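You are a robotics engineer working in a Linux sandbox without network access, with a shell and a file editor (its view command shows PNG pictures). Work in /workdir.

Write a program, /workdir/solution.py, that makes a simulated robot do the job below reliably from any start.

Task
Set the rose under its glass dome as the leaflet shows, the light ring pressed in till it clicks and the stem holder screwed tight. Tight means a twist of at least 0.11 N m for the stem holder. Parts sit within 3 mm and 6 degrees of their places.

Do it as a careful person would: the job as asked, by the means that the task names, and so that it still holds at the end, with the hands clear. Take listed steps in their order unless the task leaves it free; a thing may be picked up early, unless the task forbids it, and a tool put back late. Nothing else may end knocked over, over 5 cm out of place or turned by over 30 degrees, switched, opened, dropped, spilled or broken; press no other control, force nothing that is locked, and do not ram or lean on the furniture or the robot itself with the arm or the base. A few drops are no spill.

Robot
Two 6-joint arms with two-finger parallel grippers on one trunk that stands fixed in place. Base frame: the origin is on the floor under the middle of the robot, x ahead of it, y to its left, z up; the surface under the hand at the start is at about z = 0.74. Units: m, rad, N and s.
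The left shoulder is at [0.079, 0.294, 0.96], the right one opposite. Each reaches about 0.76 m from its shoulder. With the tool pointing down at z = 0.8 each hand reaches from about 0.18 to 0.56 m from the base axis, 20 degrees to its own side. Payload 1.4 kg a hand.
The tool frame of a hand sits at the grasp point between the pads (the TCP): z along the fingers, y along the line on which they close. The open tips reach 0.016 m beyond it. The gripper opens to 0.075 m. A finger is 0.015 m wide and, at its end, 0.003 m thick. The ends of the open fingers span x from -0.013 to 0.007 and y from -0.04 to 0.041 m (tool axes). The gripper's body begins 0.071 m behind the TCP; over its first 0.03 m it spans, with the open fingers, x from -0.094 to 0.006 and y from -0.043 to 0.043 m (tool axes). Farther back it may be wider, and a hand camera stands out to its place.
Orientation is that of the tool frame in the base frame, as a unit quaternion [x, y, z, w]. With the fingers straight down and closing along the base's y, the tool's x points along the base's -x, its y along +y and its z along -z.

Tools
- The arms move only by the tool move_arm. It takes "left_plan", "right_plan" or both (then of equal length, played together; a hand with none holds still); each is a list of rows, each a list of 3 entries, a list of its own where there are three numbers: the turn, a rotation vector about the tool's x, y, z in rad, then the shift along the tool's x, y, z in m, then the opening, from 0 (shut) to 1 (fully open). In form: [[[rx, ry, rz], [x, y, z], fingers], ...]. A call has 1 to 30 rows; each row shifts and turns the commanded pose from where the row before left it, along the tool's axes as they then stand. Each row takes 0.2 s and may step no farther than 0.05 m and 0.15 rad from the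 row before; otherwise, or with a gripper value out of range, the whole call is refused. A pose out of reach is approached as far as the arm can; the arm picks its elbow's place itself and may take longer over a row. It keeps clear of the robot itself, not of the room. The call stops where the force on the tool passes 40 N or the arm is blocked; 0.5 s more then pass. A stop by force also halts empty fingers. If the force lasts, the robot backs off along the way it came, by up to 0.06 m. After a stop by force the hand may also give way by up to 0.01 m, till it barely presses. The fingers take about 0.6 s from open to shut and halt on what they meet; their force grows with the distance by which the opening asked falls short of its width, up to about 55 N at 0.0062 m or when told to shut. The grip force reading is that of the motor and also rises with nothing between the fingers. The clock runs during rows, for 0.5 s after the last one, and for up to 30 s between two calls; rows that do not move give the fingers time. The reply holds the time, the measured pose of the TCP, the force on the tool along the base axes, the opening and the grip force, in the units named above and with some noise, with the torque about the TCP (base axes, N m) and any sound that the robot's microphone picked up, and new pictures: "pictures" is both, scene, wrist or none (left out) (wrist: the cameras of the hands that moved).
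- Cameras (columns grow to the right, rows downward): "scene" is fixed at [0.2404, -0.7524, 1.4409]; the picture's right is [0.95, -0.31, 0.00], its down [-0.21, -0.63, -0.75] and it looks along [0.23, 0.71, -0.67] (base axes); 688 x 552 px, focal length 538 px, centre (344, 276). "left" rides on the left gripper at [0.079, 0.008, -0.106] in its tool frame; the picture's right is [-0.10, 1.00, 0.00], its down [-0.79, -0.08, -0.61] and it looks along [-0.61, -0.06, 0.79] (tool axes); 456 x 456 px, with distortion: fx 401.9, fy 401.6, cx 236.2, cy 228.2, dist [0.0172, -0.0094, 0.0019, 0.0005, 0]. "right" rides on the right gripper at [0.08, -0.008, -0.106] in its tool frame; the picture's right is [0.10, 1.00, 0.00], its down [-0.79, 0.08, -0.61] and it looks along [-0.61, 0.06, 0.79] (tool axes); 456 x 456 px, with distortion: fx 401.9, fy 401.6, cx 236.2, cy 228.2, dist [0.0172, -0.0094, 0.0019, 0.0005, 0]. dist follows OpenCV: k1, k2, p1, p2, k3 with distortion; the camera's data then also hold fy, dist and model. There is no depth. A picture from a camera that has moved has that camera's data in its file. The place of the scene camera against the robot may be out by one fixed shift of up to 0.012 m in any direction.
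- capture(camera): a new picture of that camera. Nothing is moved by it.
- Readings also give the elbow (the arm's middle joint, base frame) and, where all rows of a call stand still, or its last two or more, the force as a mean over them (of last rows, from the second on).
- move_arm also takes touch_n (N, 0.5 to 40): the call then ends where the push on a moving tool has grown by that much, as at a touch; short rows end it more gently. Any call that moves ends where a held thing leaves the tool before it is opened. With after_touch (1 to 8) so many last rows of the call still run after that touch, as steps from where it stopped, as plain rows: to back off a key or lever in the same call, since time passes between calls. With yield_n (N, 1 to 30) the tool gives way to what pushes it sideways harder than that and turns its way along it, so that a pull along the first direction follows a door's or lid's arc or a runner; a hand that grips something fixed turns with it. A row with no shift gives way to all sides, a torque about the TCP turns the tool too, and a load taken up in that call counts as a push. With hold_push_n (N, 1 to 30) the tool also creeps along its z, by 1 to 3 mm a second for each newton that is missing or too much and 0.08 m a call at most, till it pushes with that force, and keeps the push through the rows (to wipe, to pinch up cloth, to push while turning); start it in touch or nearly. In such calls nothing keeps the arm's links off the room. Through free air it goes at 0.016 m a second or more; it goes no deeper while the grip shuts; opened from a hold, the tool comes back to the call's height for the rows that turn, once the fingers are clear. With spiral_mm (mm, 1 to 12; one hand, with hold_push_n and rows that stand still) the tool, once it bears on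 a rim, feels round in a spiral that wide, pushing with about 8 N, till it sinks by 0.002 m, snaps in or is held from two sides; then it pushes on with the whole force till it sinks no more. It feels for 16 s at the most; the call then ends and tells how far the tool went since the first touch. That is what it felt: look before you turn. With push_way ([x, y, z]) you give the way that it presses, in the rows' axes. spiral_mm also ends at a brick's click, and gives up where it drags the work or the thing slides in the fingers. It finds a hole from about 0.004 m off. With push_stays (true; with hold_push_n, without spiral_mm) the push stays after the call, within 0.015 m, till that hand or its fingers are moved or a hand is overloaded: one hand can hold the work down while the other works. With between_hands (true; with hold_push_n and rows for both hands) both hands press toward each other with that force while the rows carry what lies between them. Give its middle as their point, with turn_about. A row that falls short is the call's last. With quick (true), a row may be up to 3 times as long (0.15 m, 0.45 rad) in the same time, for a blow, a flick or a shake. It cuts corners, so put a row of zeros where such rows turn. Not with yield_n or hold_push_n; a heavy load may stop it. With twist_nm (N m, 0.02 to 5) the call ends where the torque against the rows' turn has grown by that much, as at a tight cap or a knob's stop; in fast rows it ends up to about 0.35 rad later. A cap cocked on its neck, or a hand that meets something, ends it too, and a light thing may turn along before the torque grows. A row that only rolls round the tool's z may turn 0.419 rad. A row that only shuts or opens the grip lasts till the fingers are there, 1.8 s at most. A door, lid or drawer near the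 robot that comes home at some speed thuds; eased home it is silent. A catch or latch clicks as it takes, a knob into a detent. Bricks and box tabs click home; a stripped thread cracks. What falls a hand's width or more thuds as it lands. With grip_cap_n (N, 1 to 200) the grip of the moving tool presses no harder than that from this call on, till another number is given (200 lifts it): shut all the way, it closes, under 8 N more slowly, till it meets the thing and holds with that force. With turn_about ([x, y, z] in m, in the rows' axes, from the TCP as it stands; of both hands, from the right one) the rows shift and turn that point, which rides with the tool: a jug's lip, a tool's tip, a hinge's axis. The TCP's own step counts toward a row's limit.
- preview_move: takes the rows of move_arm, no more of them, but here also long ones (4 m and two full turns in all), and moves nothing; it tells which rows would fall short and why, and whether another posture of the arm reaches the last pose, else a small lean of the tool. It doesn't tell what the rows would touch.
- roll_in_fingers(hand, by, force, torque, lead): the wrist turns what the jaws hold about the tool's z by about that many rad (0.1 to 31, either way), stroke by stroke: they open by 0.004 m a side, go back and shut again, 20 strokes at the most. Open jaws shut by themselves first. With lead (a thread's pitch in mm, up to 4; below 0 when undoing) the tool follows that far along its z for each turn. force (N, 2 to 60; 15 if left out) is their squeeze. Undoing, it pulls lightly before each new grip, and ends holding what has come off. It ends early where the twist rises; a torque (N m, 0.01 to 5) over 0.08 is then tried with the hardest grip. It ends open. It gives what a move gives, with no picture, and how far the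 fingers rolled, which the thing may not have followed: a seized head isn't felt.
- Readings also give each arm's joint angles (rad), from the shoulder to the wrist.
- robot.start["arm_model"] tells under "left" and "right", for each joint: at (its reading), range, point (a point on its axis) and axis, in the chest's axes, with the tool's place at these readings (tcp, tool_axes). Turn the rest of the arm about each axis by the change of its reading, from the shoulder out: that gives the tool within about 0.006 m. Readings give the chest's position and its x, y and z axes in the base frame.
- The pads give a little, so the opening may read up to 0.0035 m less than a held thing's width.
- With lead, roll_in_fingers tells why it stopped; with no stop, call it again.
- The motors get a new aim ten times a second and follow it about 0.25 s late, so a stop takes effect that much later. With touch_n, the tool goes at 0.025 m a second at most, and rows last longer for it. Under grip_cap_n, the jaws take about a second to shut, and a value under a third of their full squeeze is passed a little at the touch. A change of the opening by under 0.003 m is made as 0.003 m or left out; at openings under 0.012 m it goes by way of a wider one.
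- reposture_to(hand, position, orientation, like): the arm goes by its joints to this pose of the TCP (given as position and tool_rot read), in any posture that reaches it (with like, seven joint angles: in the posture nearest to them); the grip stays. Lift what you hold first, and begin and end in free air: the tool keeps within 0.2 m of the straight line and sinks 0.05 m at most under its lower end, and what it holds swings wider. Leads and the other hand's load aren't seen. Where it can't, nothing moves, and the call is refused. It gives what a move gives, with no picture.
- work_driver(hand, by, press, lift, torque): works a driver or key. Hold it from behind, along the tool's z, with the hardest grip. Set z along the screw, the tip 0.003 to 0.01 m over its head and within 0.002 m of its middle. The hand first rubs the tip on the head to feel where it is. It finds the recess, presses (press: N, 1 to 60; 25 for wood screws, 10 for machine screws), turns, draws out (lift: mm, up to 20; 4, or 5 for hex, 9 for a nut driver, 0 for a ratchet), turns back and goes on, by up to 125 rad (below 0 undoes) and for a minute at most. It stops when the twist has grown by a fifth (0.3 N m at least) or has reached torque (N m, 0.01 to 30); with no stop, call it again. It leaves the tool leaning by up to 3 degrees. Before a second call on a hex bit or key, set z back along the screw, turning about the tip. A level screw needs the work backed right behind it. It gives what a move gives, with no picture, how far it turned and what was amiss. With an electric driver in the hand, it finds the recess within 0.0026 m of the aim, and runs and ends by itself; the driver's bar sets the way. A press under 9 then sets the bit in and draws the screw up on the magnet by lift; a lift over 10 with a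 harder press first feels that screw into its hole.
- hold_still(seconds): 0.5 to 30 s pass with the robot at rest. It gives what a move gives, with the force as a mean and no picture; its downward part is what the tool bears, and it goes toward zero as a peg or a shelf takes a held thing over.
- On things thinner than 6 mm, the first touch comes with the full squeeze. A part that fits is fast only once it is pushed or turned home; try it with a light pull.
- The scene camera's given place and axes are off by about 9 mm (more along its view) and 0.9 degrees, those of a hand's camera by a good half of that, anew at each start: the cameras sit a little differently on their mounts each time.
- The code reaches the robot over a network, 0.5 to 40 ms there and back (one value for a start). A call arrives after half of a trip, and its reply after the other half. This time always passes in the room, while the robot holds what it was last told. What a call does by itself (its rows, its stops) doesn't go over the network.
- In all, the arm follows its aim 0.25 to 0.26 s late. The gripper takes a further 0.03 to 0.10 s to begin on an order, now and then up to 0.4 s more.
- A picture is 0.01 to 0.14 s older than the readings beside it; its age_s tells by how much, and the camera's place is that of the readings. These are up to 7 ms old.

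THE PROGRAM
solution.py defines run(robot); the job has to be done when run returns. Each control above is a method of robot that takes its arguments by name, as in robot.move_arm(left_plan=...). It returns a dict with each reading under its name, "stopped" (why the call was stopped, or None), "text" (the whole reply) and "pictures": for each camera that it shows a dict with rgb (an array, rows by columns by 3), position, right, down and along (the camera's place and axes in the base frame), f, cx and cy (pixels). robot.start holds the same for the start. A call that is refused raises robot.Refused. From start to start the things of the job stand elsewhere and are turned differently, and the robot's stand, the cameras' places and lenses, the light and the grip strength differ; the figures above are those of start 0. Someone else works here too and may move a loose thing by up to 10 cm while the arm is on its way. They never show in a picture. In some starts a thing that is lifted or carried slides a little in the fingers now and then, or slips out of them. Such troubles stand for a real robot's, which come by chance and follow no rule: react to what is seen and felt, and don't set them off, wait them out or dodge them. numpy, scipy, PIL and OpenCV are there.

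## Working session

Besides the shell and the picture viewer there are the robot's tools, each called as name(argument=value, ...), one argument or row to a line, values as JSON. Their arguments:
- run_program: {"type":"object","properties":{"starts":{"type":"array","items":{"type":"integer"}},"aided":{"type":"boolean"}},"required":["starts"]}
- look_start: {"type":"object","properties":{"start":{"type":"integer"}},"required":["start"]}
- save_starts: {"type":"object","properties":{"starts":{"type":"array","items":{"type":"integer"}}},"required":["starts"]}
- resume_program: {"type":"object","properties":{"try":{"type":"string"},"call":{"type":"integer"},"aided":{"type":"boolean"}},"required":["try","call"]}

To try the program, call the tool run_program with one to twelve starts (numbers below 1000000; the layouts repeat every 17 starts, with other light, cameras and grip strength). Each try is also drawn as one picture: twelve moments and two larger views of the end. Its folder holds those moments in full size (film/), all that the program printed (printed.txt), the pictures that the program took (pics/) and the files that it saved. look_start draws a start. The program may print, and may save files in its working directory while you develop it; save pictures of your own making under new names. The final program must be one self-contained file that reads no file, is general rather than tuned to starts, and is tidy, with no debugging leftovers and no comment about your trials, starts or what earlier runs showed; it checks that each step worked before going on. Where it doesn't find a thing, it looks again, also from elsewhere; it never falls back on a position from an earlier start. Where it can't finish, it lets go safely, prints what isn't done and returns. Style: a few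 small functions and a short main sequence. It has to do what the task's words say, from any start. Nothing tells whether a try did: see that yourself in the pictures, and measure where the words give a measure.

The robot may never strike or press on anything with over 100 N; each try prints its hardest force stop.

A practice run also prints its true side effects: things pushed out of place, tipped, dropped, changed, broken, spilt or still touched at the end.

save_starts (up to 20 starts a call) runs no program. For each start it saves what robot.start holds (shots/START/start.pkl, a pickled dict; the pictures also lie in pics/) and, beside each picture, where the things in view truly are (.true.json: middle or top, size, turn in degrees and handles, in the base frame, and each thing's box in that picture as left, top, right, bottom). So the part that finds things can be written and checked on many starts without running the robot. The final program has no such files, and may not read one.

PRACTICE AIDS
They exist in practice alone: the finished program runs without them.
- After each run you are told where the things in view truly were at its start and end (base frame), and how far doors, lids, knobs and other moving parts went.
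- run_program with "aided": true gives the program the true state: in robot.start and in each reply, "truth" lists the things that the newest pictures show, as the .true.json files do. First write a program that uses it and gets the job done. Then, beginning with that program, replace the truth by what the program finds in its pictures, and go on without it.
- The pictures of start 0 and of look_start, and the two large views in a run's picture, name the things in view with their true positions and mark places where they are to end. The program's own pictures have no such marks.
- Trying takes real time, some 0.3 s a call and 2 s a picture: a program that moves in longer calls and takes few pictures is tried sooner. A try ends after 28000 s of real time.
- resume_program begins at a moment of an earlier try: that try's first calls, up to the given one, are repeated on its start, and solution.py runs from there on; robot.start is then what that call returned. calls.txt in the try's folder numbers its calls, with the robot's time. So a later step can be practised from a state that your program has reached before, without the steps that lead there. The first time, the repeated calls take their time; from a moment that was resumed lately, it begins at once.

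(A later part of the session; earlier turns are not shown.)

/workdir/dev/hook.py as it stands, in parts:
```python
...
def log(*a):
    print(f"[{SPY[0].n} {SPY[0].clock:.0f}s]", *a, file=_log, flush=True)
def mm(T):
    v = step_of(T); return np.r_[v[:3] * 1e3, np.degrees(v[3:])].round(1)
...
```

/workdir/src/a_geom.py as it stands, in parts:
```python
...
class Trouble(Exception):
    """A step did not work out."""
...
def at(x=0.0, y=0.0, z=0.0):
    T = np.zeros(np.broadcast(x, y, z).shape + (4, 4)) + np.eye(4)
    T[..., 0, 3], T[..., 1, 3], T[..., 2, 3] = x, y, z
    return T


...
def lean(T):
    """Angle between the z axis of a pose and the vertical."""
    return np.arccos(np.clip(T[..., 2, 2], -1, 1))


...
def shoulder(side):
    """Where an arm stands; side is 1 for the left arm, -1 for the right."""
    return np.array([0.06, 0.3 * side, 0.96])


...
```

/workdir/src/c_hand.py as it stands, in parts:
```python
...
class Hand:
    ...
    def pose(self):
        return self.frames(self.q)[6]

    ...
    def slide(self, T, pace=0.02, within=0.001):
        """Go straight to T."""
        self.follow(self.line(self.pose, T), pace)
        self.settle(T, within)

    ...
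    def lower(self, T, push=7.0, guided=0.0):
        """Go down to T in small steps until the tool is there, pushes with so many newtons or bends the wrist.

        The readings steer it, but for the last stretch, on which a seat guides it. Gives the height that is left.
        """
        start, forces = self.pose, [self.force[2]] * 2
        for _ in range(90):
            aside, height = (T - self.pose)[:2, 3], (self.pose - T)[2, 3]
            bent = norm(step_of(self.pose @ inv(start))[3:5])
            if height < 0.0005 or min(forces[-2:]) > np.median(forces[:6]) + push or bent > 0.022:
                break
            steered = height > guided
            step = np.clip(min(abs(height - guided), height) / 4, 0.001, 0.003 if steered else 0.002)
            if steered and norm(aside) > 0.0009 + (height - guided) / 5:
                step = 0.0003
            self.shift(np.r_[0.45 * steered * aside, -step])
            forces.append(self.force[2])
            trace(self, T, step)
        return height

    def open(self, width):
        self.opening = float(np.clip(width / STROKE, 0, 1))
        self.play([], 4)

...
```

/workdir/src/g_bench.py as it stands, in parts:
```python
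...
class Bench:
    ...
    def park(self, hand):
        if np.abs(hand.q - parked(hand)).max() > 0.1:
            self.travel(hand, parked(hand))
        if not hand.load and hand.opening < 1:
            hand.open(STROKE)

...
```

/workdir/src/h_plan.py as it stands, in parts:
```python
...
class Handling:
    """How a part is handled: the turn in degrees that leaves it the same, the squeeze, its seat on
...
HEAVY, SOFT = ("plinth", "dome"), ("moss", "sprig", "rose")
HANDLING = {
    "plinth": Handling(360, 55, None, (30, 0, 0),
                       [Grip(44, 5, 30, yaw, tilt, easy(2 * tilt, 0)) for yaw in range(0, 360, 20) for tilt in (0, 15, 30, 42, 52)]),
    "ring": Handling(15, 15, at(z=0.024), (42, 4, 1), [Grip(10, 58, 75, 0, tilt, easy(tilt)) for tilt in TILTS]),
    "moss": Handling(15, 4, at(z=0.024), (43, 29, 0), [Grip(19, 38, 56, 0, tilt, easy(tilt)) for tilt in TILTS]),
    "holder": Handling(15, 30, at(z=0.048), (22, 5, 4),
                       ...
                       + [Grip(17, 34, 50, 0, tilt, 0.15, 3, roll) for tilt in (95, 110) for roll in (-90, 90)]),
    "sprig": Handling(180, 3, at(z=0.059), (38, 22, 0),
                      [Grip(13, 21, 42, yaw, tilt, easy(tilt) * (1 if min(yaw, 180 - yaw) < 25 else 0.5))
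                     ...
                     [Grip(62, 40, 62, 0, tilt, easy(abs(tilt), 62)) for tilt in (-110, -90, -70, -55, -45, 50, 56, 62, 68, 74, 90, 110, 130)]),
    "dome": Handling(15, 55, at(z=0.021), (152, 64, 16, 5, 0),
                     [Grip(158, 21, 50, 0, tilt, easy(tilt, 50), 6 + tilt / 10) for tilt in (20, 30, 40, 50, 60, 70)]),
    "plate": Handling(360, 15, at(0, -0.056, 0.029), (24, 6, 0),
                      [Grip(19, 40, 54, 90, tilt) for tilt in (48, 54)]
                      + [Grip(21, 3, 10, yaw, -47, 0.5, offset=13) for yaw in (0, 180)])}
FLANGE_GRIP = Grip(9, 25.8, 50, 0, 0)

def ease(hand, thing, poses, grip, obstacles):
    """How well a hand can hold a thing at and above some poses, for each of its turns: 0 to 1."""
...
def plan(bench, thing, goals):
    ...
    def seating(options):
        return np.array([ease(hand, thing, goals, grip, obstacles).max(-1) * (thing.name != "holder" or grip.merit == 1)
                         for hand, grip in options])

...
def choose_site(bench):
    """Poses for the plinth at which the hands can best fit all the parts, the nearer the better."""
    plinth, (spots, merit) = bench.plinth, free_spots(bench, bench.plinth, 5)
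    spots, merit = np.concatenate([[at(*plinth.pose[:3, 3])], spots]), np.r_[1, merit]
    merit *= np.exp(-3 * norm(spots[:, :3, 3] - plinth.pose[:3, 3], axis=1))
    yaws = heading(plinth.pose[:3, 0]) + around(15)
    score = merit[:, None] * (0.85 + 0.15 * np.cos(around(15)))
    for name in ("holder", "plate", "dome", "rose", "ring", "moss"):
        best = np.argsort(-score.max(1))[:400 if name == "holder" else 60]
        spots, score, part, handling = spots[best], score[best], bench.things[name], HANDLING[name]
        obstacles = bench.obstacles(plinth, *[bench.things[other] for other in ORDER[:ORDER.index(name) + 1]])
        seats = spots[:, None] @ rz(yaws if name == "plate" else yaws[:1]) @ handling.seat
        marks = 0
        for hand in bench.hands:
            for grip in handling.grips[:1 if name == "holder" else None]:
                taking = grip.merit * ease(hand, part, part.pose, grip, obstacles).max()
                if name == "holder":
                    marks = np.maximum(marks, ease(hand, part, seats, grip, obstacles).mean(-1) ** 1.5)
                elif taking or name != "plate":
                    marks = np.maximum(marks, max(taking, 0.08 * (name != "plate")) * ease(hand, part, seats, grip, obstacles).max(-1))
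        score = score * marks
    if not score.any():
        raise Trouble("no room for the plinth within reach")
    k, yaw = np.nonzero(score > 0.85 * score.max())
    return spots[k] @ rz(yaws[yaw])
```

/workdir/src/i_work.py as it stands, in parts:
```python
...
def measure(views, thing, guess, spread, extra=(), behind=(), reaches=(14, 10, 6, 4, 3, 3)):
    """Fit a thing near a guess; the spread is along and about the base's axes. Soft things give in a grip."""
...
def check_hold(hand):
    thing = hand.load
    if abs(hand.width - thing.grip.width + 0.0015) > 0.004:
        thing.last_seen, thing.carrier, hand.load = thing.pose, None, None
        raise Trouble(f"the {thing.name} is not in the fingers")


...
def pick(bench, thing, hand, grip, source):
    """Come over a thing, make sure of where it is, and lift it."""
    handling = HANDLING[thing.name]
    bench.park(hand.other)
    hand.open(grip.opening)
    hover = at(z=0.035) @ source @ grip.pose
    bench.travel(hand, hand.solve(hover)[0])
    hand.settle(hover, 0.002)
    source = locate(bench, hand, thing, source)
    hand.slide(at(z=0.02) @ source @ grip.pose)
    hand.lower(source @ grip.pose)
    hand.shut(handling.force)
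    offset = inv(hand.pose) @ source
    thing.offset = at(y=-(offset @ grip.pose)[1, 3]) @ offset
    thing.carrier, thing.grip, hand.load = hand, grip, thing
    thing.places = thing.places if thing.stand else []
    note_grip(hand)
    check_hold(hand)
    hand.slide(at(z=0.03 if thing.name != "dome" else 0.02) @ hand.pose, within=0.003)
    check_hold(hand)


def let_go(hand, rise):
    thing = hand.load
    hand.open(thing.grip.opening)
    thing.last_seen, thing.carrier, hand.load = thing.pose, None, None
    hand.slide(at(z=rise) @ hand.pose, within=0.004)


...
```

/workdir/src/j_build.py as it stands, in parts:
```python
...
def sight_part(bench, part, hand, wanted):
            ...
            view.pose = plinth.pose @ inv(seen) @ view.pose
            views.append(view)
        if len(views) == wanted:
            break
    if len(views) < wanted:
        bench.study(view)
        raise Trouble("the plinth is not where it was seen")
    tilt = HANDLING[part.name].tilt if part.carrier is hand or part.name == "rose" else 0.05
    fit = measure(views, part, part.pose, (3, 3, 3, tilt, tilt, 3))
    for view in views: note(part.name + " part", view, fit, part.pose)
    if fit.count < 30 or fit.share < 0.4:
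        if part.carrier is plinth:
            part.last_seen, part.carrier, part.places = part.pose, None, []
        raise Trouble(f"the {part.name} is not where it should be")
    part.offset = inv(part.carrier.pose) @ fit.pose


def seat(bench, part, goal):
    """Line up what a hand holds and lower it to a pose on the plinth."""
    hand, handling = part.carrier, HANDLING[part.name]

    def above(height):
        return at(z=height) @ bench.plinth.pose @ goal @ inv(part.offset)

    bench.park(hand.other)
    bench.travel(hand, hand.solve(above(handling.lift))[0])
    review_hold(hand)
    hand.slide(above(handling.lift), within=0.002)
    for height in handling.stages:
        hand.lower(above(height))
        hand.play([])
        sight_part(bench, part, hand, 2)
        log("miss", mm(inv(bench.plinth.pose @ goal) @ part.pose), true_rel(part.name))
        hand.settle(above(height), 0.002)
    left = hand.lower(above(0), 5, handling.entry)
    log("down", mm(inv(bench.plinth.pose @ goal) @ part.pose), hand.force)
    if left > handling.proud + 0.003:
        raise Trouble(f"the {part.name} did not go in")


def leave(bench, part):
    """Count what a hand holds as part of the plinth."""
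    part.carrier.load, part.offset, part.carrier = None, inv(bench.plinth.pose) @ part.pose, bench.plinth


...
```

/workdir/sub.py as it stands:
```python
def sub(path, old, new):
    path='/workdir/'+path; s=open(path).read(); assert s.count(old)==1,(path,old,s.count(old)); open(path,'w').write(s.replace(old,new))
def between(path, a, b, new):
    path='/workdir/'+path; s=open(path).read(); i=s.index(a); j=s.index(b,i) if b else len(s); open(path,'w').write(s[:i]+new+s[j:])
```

```bash
cd /workdir; ./r 028_start1 660 2000 420 | grep -v " v[0-9]* [lr] \|!!"
```

```text
666  plan sprig right 4 35.0 0.39 -0.11 True
693  grip sprig w 16.4 F 9.9 off 1.4 -0 0.4 0.6 0.5 -0.7
695  plan sprig right 4 35.0 0.39 -0.11 True
705  miss 0.2 0.8 45.7 -0.4 -0.4 -0.1 T:-0-1 y178 t1 z105-121 off -1.5 0.5 -3 0.8 0.5 -0.5 w 0.0164
723  peck 0 0 0.02 -0.03 23.38 -0.12 0.27 17.08 IN 0.0
740  peck 1 0 0.76 -1.26 23.73 1.18 -0.15 17.42 IN 0.6
760  peck -1 0 -1.36 -0.78 23.84 -0.9 -0.71 16.73 IN -0.9
778  peck 0 1 0.07 0.89 23.54 0.62 1.39 17.23 IN 0.6
796  peck 0 -1 -0.85 -0.85 22.02 -0.33 -0.71 17.33 IN -0.9
807  miss -0.2 -0.9 38.5 -0.1 -0.1 0 T:01 y178 t1 z97-113 off -2.4 0.5 -2.1 0.5 0.5 -0.9 w 0.0207
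824  peck 0 0 -0.01 0.81 23.43 0.57 0.49 16.21 IN 0.1
840  peck 2 0 2.77 0.38 23.82 2.58 -0.46 21.32 -- 8.6
862  peck -2 0 -2.36 0.33 23.65 -1.29 -0.69 17.48 IN 1.1
880  peck 0 2 1.23 1.44 23.32 0.71 1.94 21.72 -- 10.6
902  peck 0 -2 -0.31 -2.21 23.17 -0.04 -2.01 16.66 IN 0.4
911  miss 0.3 1.2 38.2 0 -0.1 0.3 T:-1-0 y178 t1 z97-113 off -2.8 0.7 -2 0.5 0.5 -0.8 w 0.0207
927  peck 1 1 0.17 1.3 23.17 1.07 -0.35 17.15 IN -0.5
946  peck -1 1 -1.51 1.44 23.7 -0.27 -0.22 16.46 IN 0.5
965  peck 1 -1 0.47 -0.76 22.96 1.54 -0.61 19.76 -- 8.9
982  peck -1 -1 -1.75 -0.91 23.99 -0.3 -1.16 17.46 IN 1.3
1004  peck 0 0 0.35 0.01 23.86 -0.07 0.02 16.97 IN -0.3
1014  miss -1 1.2 37.6 0.1 0.2 0.3 T:1-0 y178 t3 z95-114 off -3.6 1.1 -1.8 0.5 0.5 -0.9 w 0.0207
1025  entry 1.5 0 1.54 0.17 24.4 -0.4 0.3 1
1026  spiral -4.57 -3.59 -3.47 -0.4 5.5 3.3 "right joints allow a turn about the tools z of: 2.793 -1.396" the right tool went since the first touch: -0.0011 -0.0042 -0.0019
1027  seen 1027 T:10 y179 t3 z58-77
1036  TROUBLE the sprig is not where it should be
```

```bash
cd /workdir
python - <<'E'
from sub import *
sub('src/h_plan.py','Handling(180, 3, at(z=0.059), (38, 22, 0),','Handling(180, 9, at(z=0.059), (38, 24, 0),')
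sub('src/h_plan.py','(152, 64, 16, 5, 0)','(152, 64, 18, 8, 0)')
sub('src/h_plan.py','at(0, -0.056, 0.029), (24, 6, 0)','at(0, -0.056, 0.029), (24, 7, 0)')
sub('src/h_plan.py','''    merit *= np.exp(-3 * norm(spots[:, :3, 3] - plinth.pose[:3, 3], axis=1))
''','''    farther = cdist(spots[:, :2, 3], [shoulder(1)[:2], shoulder(-1)[:2]]).max(1)
    merit *= np.exp(-2 * norm(spots[:, :3, 3] - plinth.pose[:3, 3], axis=1) - 7 * np.maximum(farther - 0.48, 0))
''')
sub('src/c_hand.py','''            if height < 0.0005 or min(forces[-2:]) > np.median(forces[:6]) + push or bent > 0.022:
''','''            felt = np.array(forces[-2:]) - np.median(forces[:6])
            if height < 0.0005 or felt.min() > push or felt[1] > 2 * push or bent > 0.022:
''')
sub('src/j_build.py','''    fit = measure(views, part, part.pose, (3, 3, 3, tilt, tilt, 3))
''','''    fit = max((measure(views, part, at(*depth * views[0].pose[:3, 2]) @ part.pose, (3, 3, 3, tilt, tilt, 3))
               for depth in (0, -0.005, 0.005)), key=lambda fit: fit.count)
''')
sub('src/j_build.py','if fit.count < 30 or fit.share < 0.4:','if fit.count < 25 or fit.count * fit.share < 12:')
between('src/j_build.py','    left = hand.lower(above(0), 5, handling.entry)','def leave','''    for x, y in PROBES:
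        left = hand.lower(at(x, y) @ above(0), 4, handling.entry)
        if 0.003 < left < handling.entry - 0.005:
            left = hand.lower(at(x, y) @ above(0), 4, 1)
        log("down", x, y, mm(inv(bench.plinth.pose @ goal) @ part.pose), hand.force)
        if left < max(handling.proud + 0.0035, handling.entry / 3):
            return
        hand.slide(at(x, y) @ above(handling.entry + 0.007), within=0.002)
    raise Trouble(f"the {part.name} did not go in")


''')
sub('src/j_build.py','''def seat(bench, part, goal):
    """Line up what a hand holds and lower it to a pose on the plinth."""''','''PROBES = np.array([(0, 0), (1.5, 0), (-0.8, 1.3), (-0.8, -1.3), (0.9, 1.6), (-1.8, 0), (0.9, -1.6)]) / 1000


def seat(bench, part, goal):
    """Line up what a hand holds and lower it to a pose on the plinth; where it catches, try a little aside."""''')
sub('src/i_work.py','''    handling = HANDLING[thing.name]
    bench.park(hand.other)
    hand.open(grip.opening)
''','''    handling = HANDLING[thing.name]
    rise = handling.lift if thing.carrier else 0.03
    bench.park(hand.other)
    hand.open(grip.opening)
''')
sub('src/i_work.py','at(z=0.03 if thing.name != "dome" else 0.02) @ hand.pose','at(z=rise) @ hand.pose')
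sub('src/i_work.py','''    if abs(hand.width - thing.grip.width + 0.0015) > 0.004:''','''    if not -(0.007 if thing.name in SOFT else 0.003) < hand.width - thing.grip.width < 0.003:''')
sub('src/h_plan.py','''        return np.array([ease(hand, thing, goals, grip, obstacles).max(-1) * (thing.name != "holder" or grip.merit == 1)
                         for hand, grip in options])''','''        return np.array([ease(hand, thing, goals, grip, obstacles).max(-1) * (np.pi - lean(grip.pose) < STEEPEST.get(thing.name, 4))
                         for hand, grip in options])''')
sub('src/h_plan.py','''FLANGE_GRIP =''','''STEEPEST = {"holder": 0.1, "sprig": 0.75}  # the most that a grip may be tilted to seat these parts
FLANGE_GRIP =''')
E
python tmp/q6.py runs/010_start{0,1,2,3,4,5}/survey.bench > tmp/o1 2>&1 & python tmp/q6.py runs/010_start{6,7,8,9,10,11}/survey.bench > tmp/o2 2>&1; wait; cat tmp/o1 tmp/o2; ./build.sh dev/full.py
```

```text
start0 pli:l20(8)0.43,0.14 rin:l2(9) mos:l1(9) hol:r7(4)l0(9) spr:l55(1)l65(9) ros:r10(5) dom:r4(9) pla:r1(6) 8s
start1 pli:r40(8)0.39,-0.07 rin:l2(9) mos:r2(9) hol:l9(8)l7(5)r0(8) spr:l4(9) ros:no way to move the rose dom:r3(9) pla:r1(6) 13s
start2 pli:r25(6)0.45,-0.09 rin:r2(9) mos:l3(9) hol:l14(9)l7(6)r0(9) spr:r10(9) ros:r2(0) dom:r3(9) pla:r3(6) 12s
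start3 pli:l65(8)0.38,0.09 rin:l1(9) mos:l4(9) hol:l21(8)r7(4)l0(9) spr:l66(9) ros:r8(9) dom:r3(9) pla:r1(7) 10s
start4 pli:l16(7)0.45,-0.02 rin:l4(9) mos:r2(9) hol:l12(8)r7(4)r0(9) spr:l10(9) ros:l9(9) dom:r3(9) pla:r2(6) 9s
start5 pli:r36(8)0.27,0.15 rin:l3(8) mos:l1(9) hol:r9(9)l7(5)l0(9) spr:l65(8) ros:r6(8) dom:r3(9) pla:r1(6) 11s
start6 pli:l0(9)0.38,0.14 rin:l3(9) mos:l1(8) hol:l9(7)l7(6)l0(9) spr:l66(9) ros:l12(9)l9(9) dom:r3(9) pla:r1(4) 11s
start7 pli:r2(9)0.36,0.06 rin:l3(9) mos:l2(9) hol:r9(9)l7(4)r0(9) spr:l65(9) ros:r8(8) dom:r3(9) pla:r1(5) 11s
start8 pli:l60(9)0.35,-0.03 rin:l1(9) mos:l1(8) hol:l7(4)l0(9) spr:l65(8) ros:l9(5) dom:l5(9) pla:r1(7) 7s
start9 pli:l0(8)0.42,0.08 rin:r4(9) mos:r6(5) hol:l9(9)l7(5)l0(9) spr:l10(9) ros:r8(5) dom:r3(9) pla:r1(6) 11s
start10 pli:l68(9)l5(7)0.33,0.33 rin:l0(9) mos:l2(9) hol:l9(8)l7(5)l0(9) spr:l10(9) ros:l9(3) dom:l3(9) pla:r1(7) 10s
start11 pli:l85(8)0.47,0.06 rin:l2(9) mos:l2(9) hol:l7(5)l0(9) spr:l4(9) ros:l0(9)l7(8) dom:r3(9) pla:r2(5) 7s
```

```bash
cd /workdir && wc -l src/*.py dev/*.py && cat build.sh && cat dev/full.py dev/hook.py
```

```text
   159 src/a_geom.py
   240 src/b_vision.py
   163 src/c_hand.py
   169 src/d_shapes.py
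    70 src/e_calib.py
    79 src/f_map.py
   209 src/g_bench.py
   170 src/h_plan.py
   157 src/i_work.py
   246 src/j_build.py
    36 dev/base0.py
    59 dev/base1.py
    61 dev/exp1.py
    31 dev/exp10.py
     2 dev/exp11.py
    36 dev/exp12.py
    66 dev/exp2.py
    29 dev/exp3.py
     9 dev/exp4.py
    16 dev/exp5.py
    11 dev/exp6.py
    14 dev/exp7.py
    20 dev/exp8.py
    15 dev/exp9.py
    11 dev/full.py
    98 dev/hook.py
    56 dev/off.py
    33 dev/shapefit.py
    13 dev/show.py
    94 dev/vis0.py
  2372 total
#!/bin/sh
# usage: build.sh [dev main]  -> solution.py
cd /workdir
cat src/*.py > solution.py
[ -n "$1" ] && cat dev/hook.py "$1" >> solution.py
python -m py_compile solution.py
def run(robot):
    robot = SPY[0] = Spy(robot); bench = Bench(robot)
    try:
        bench.survey(); report(bench)
        for th in bench.things.values(): bench.find(th)
        freeze(bench, "survey")
        steps(bench, ["plinth"] + ORDER)
        clear_away(bench)
    except Trouble as e: log("TROUBLE", e)
    except Exception: log(traceback.format_exc())
    robot.capture(camera="scene"); log("END", *[f"{n}={true_rel(n)}" for n in ORDER])


# ================================================================ DEV ONLY
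import pickle, time, os, sys, traceback
np.set_printoptions(precision=2, suppress=True, linewidth=200)
_log = open("log.txt", "a")
_print = print
def print(*a, **k):
    if "file" in k: _print(*a, **k)
TRUE = dict(plinth='marble plinth', dome='glass dome', ring='light ring', moss='moss cushion', sprig='leaf sprig', rose='rose head', holder='stem holder', plate='name plate')
class Spy:
    """Counts calls, remembers truth."""
    def __init__(s, robot, n=0):
        s.r, s.n, s.start, s.truth = robot, n, robot.start, {}
        s.take(robot.start)
    def take(s, o):
        for t in o.get("truth") or []: s.truth[t["name"]] = t
        s.clock = o.get("clock", getattr(s, "clock", 0))
    def __getattr__(s, k):
        f = getattr(s.r, k)
        def g(**a):
            s.n += 1
            o = f(**a); s.take(o); s.last = o
            if k != "capture":
                extra = {x: o[x] for x in o if "sound" in x or "heard" in x}
                if o.get("stopped") or extra or "short" in o["text"]: log("!!", k, o.get("stopped"), extra, [l[:160] for l in o["text"].split("\n") if "short" in l])
            return o
        return g
SPY = [None]
def log(*a):
    print(f"[{SPY[0].n} {SPY[0].clock:.0f}s]", *a, file=_log, flush=True)
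def mm(T):
    v = step_of(T); return np.r_[v[:3] * 1e3, np.degrees(v[3:])].round(1)
def keep(view, tag, **more):
    o = view.hand.other
    pickle.dump(dict(name=view.hand.name, q=view.q, width=view.width, trim=view.hand.trim.copy(), pose=view.pose, other=(o.q, o.width), other_trim=o.trim.copy(),
                     picture=SPY[0].last["pictures"][view.hand.name], truth=dict(SPY[0].truth), **more), open(f"{tag}.pkl", "wb"))
_look = Hand.look
def look(self):
    v = _look(self); v.n = SPY[0].n; keep(v, f"v{v.n:04d}"); return v
Hand.look = look
def freeze(bench, tag):
    """Pickle the bench as plain state (classes by name)."""
    class P(pickle.Pickler):
        def persistent_id(s, o):
            if isinstance(o, Spy): return "robot"
            if isinstance(o, type) and globals().get(o.__name__) is o: return o.__name__
    with open(f"{tag}.bench", "wb") as f: P(f).dump((bench, SPY[0].n, SPY[0].truth))
    log("frozen", tag)
def thaw(path, robot):
    class U(pickle.Unpickler):
        def persistent_load(s, k): return robot if k == "robot" else globals()[k]
    with open(path, "rb") as f: bench, n, truth = U(f).load()
    if robot is not None: robot.n, robot.truth = n, truth
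    for name, new in make_things().items():
        old = bench.things[name]
        for p in old.places: p.rest = new.rests[[r is p.rest for r in old.rests].index(True)]
        old.__dict__.update({k: v for k, v in new.__dict__.items() if k not in old.__dict__ or k in ("shape", "rests", "stand", "corners", "radius")})
    for h in bench.hands: h.__dict__.setdefault('heard', [])
    return bench
def report(bench):
    T = SPY[0].truth; line = ""
    for n, th in bench.things.items():
        if not th.known: line += f" {n}:NONE"; continue
        t = T.get(TRUE.get(n, n)); c = apply(th.pose, (0, 0, {"rose": .0425, "holder": .017}.get(n, 0)))
        line += f" {n[:6]}:" + ("%d,%d" % tuple(((c[:2] - t["centre"][:2]) * 1e3).round()) if t else "?")
        if th.places: line += "(%d/%d)" % (th.place.belief, sorted([0] + [p.belief for p in th.places])[-2])
    log(line)
def note(what, view, fit, guess):
    d = np.r_[(fit.pose[:3, 3] - guess[:3, 3]) * 1e3, mm(fit.pose @ inv(guess))[3:]].round(1)
    log(f"  v{view.n} {view.hand.name[0]} {what}: {d} n={fit.count} s={fit.share:.2f} w={fit.whole:.2f}")
    pickle.dump((fit.drawn, view.pose), open(f"f{view.n:04d}_{what.split()[0]}.pkl", "wb"))
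def note_grip(hand):
    log("  grip", hand.load.name, "w %.1f" % (hand.width * 1e3), "F", hand.reply[hand.name + "_gripper_force"], "off", mm(hand.load.offset @ hand.load.grip.pose))
_trace = open("trace.txt", "a")
def trace(hand, T, step):
    print(SPY[0].n, "%.1f" % (step * 1e3), ((hand.pose[:3, 3] - T[:3, 3]) * 1e3).round(1), mm(hand.pose @ inv(T))[3:], np.array(hand.reply.get(hand.name + "_mean force", hand.force)).round(1), file=_trace, flush=True)
def true_rel(name):
    """Truth of a part in the plinth's frame."""
    T = SPY[0].truth
    if TRUE[name] not in T: return None
    p, t = T["marble plinth"], T[TRUE[name]]
    c = apply(inv(at(*p["centre"][:2], TABLE) @ rz(radians(p["yaw"]))), np.array(t["centre"])) * 1e3
    return "T:%.0f,%.0f y%d t%s z%d-%d" % (c[0], c[1], (t["yaw"] - p["yaw"]) % 360, t.get("tilt"), *np.round((np.array(t.get("foot_top_z", [0, 0])) - TABLE) * 1e3))
def begin(robot, runs, tag):
    """The frozen bench that belongs to the moment at which a try was resumed."""
    robot = SPY[0] = Spy(robot); s = os.getcwd().split("start")[-1]
    bench = thaw(f"/workdir/runs/{runs}_start{s}/{tag}.bench", robot)
    for p in bench.things["plate"].places:
        if p.spot[:2, 1] @ backwards(bench.top) < 0: p.spot = p.spot @ rz(np.pi)
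    return bench

def steps(bench, names):
    try:
        for name in names:
            persist(bench, move_plinth if name == "plinth" else install, bench.things[name]); freeze(bench, name)
    except Trouble as e: log("TROUBLE", e)
    except Exception: log(traceback.format_exc())
```

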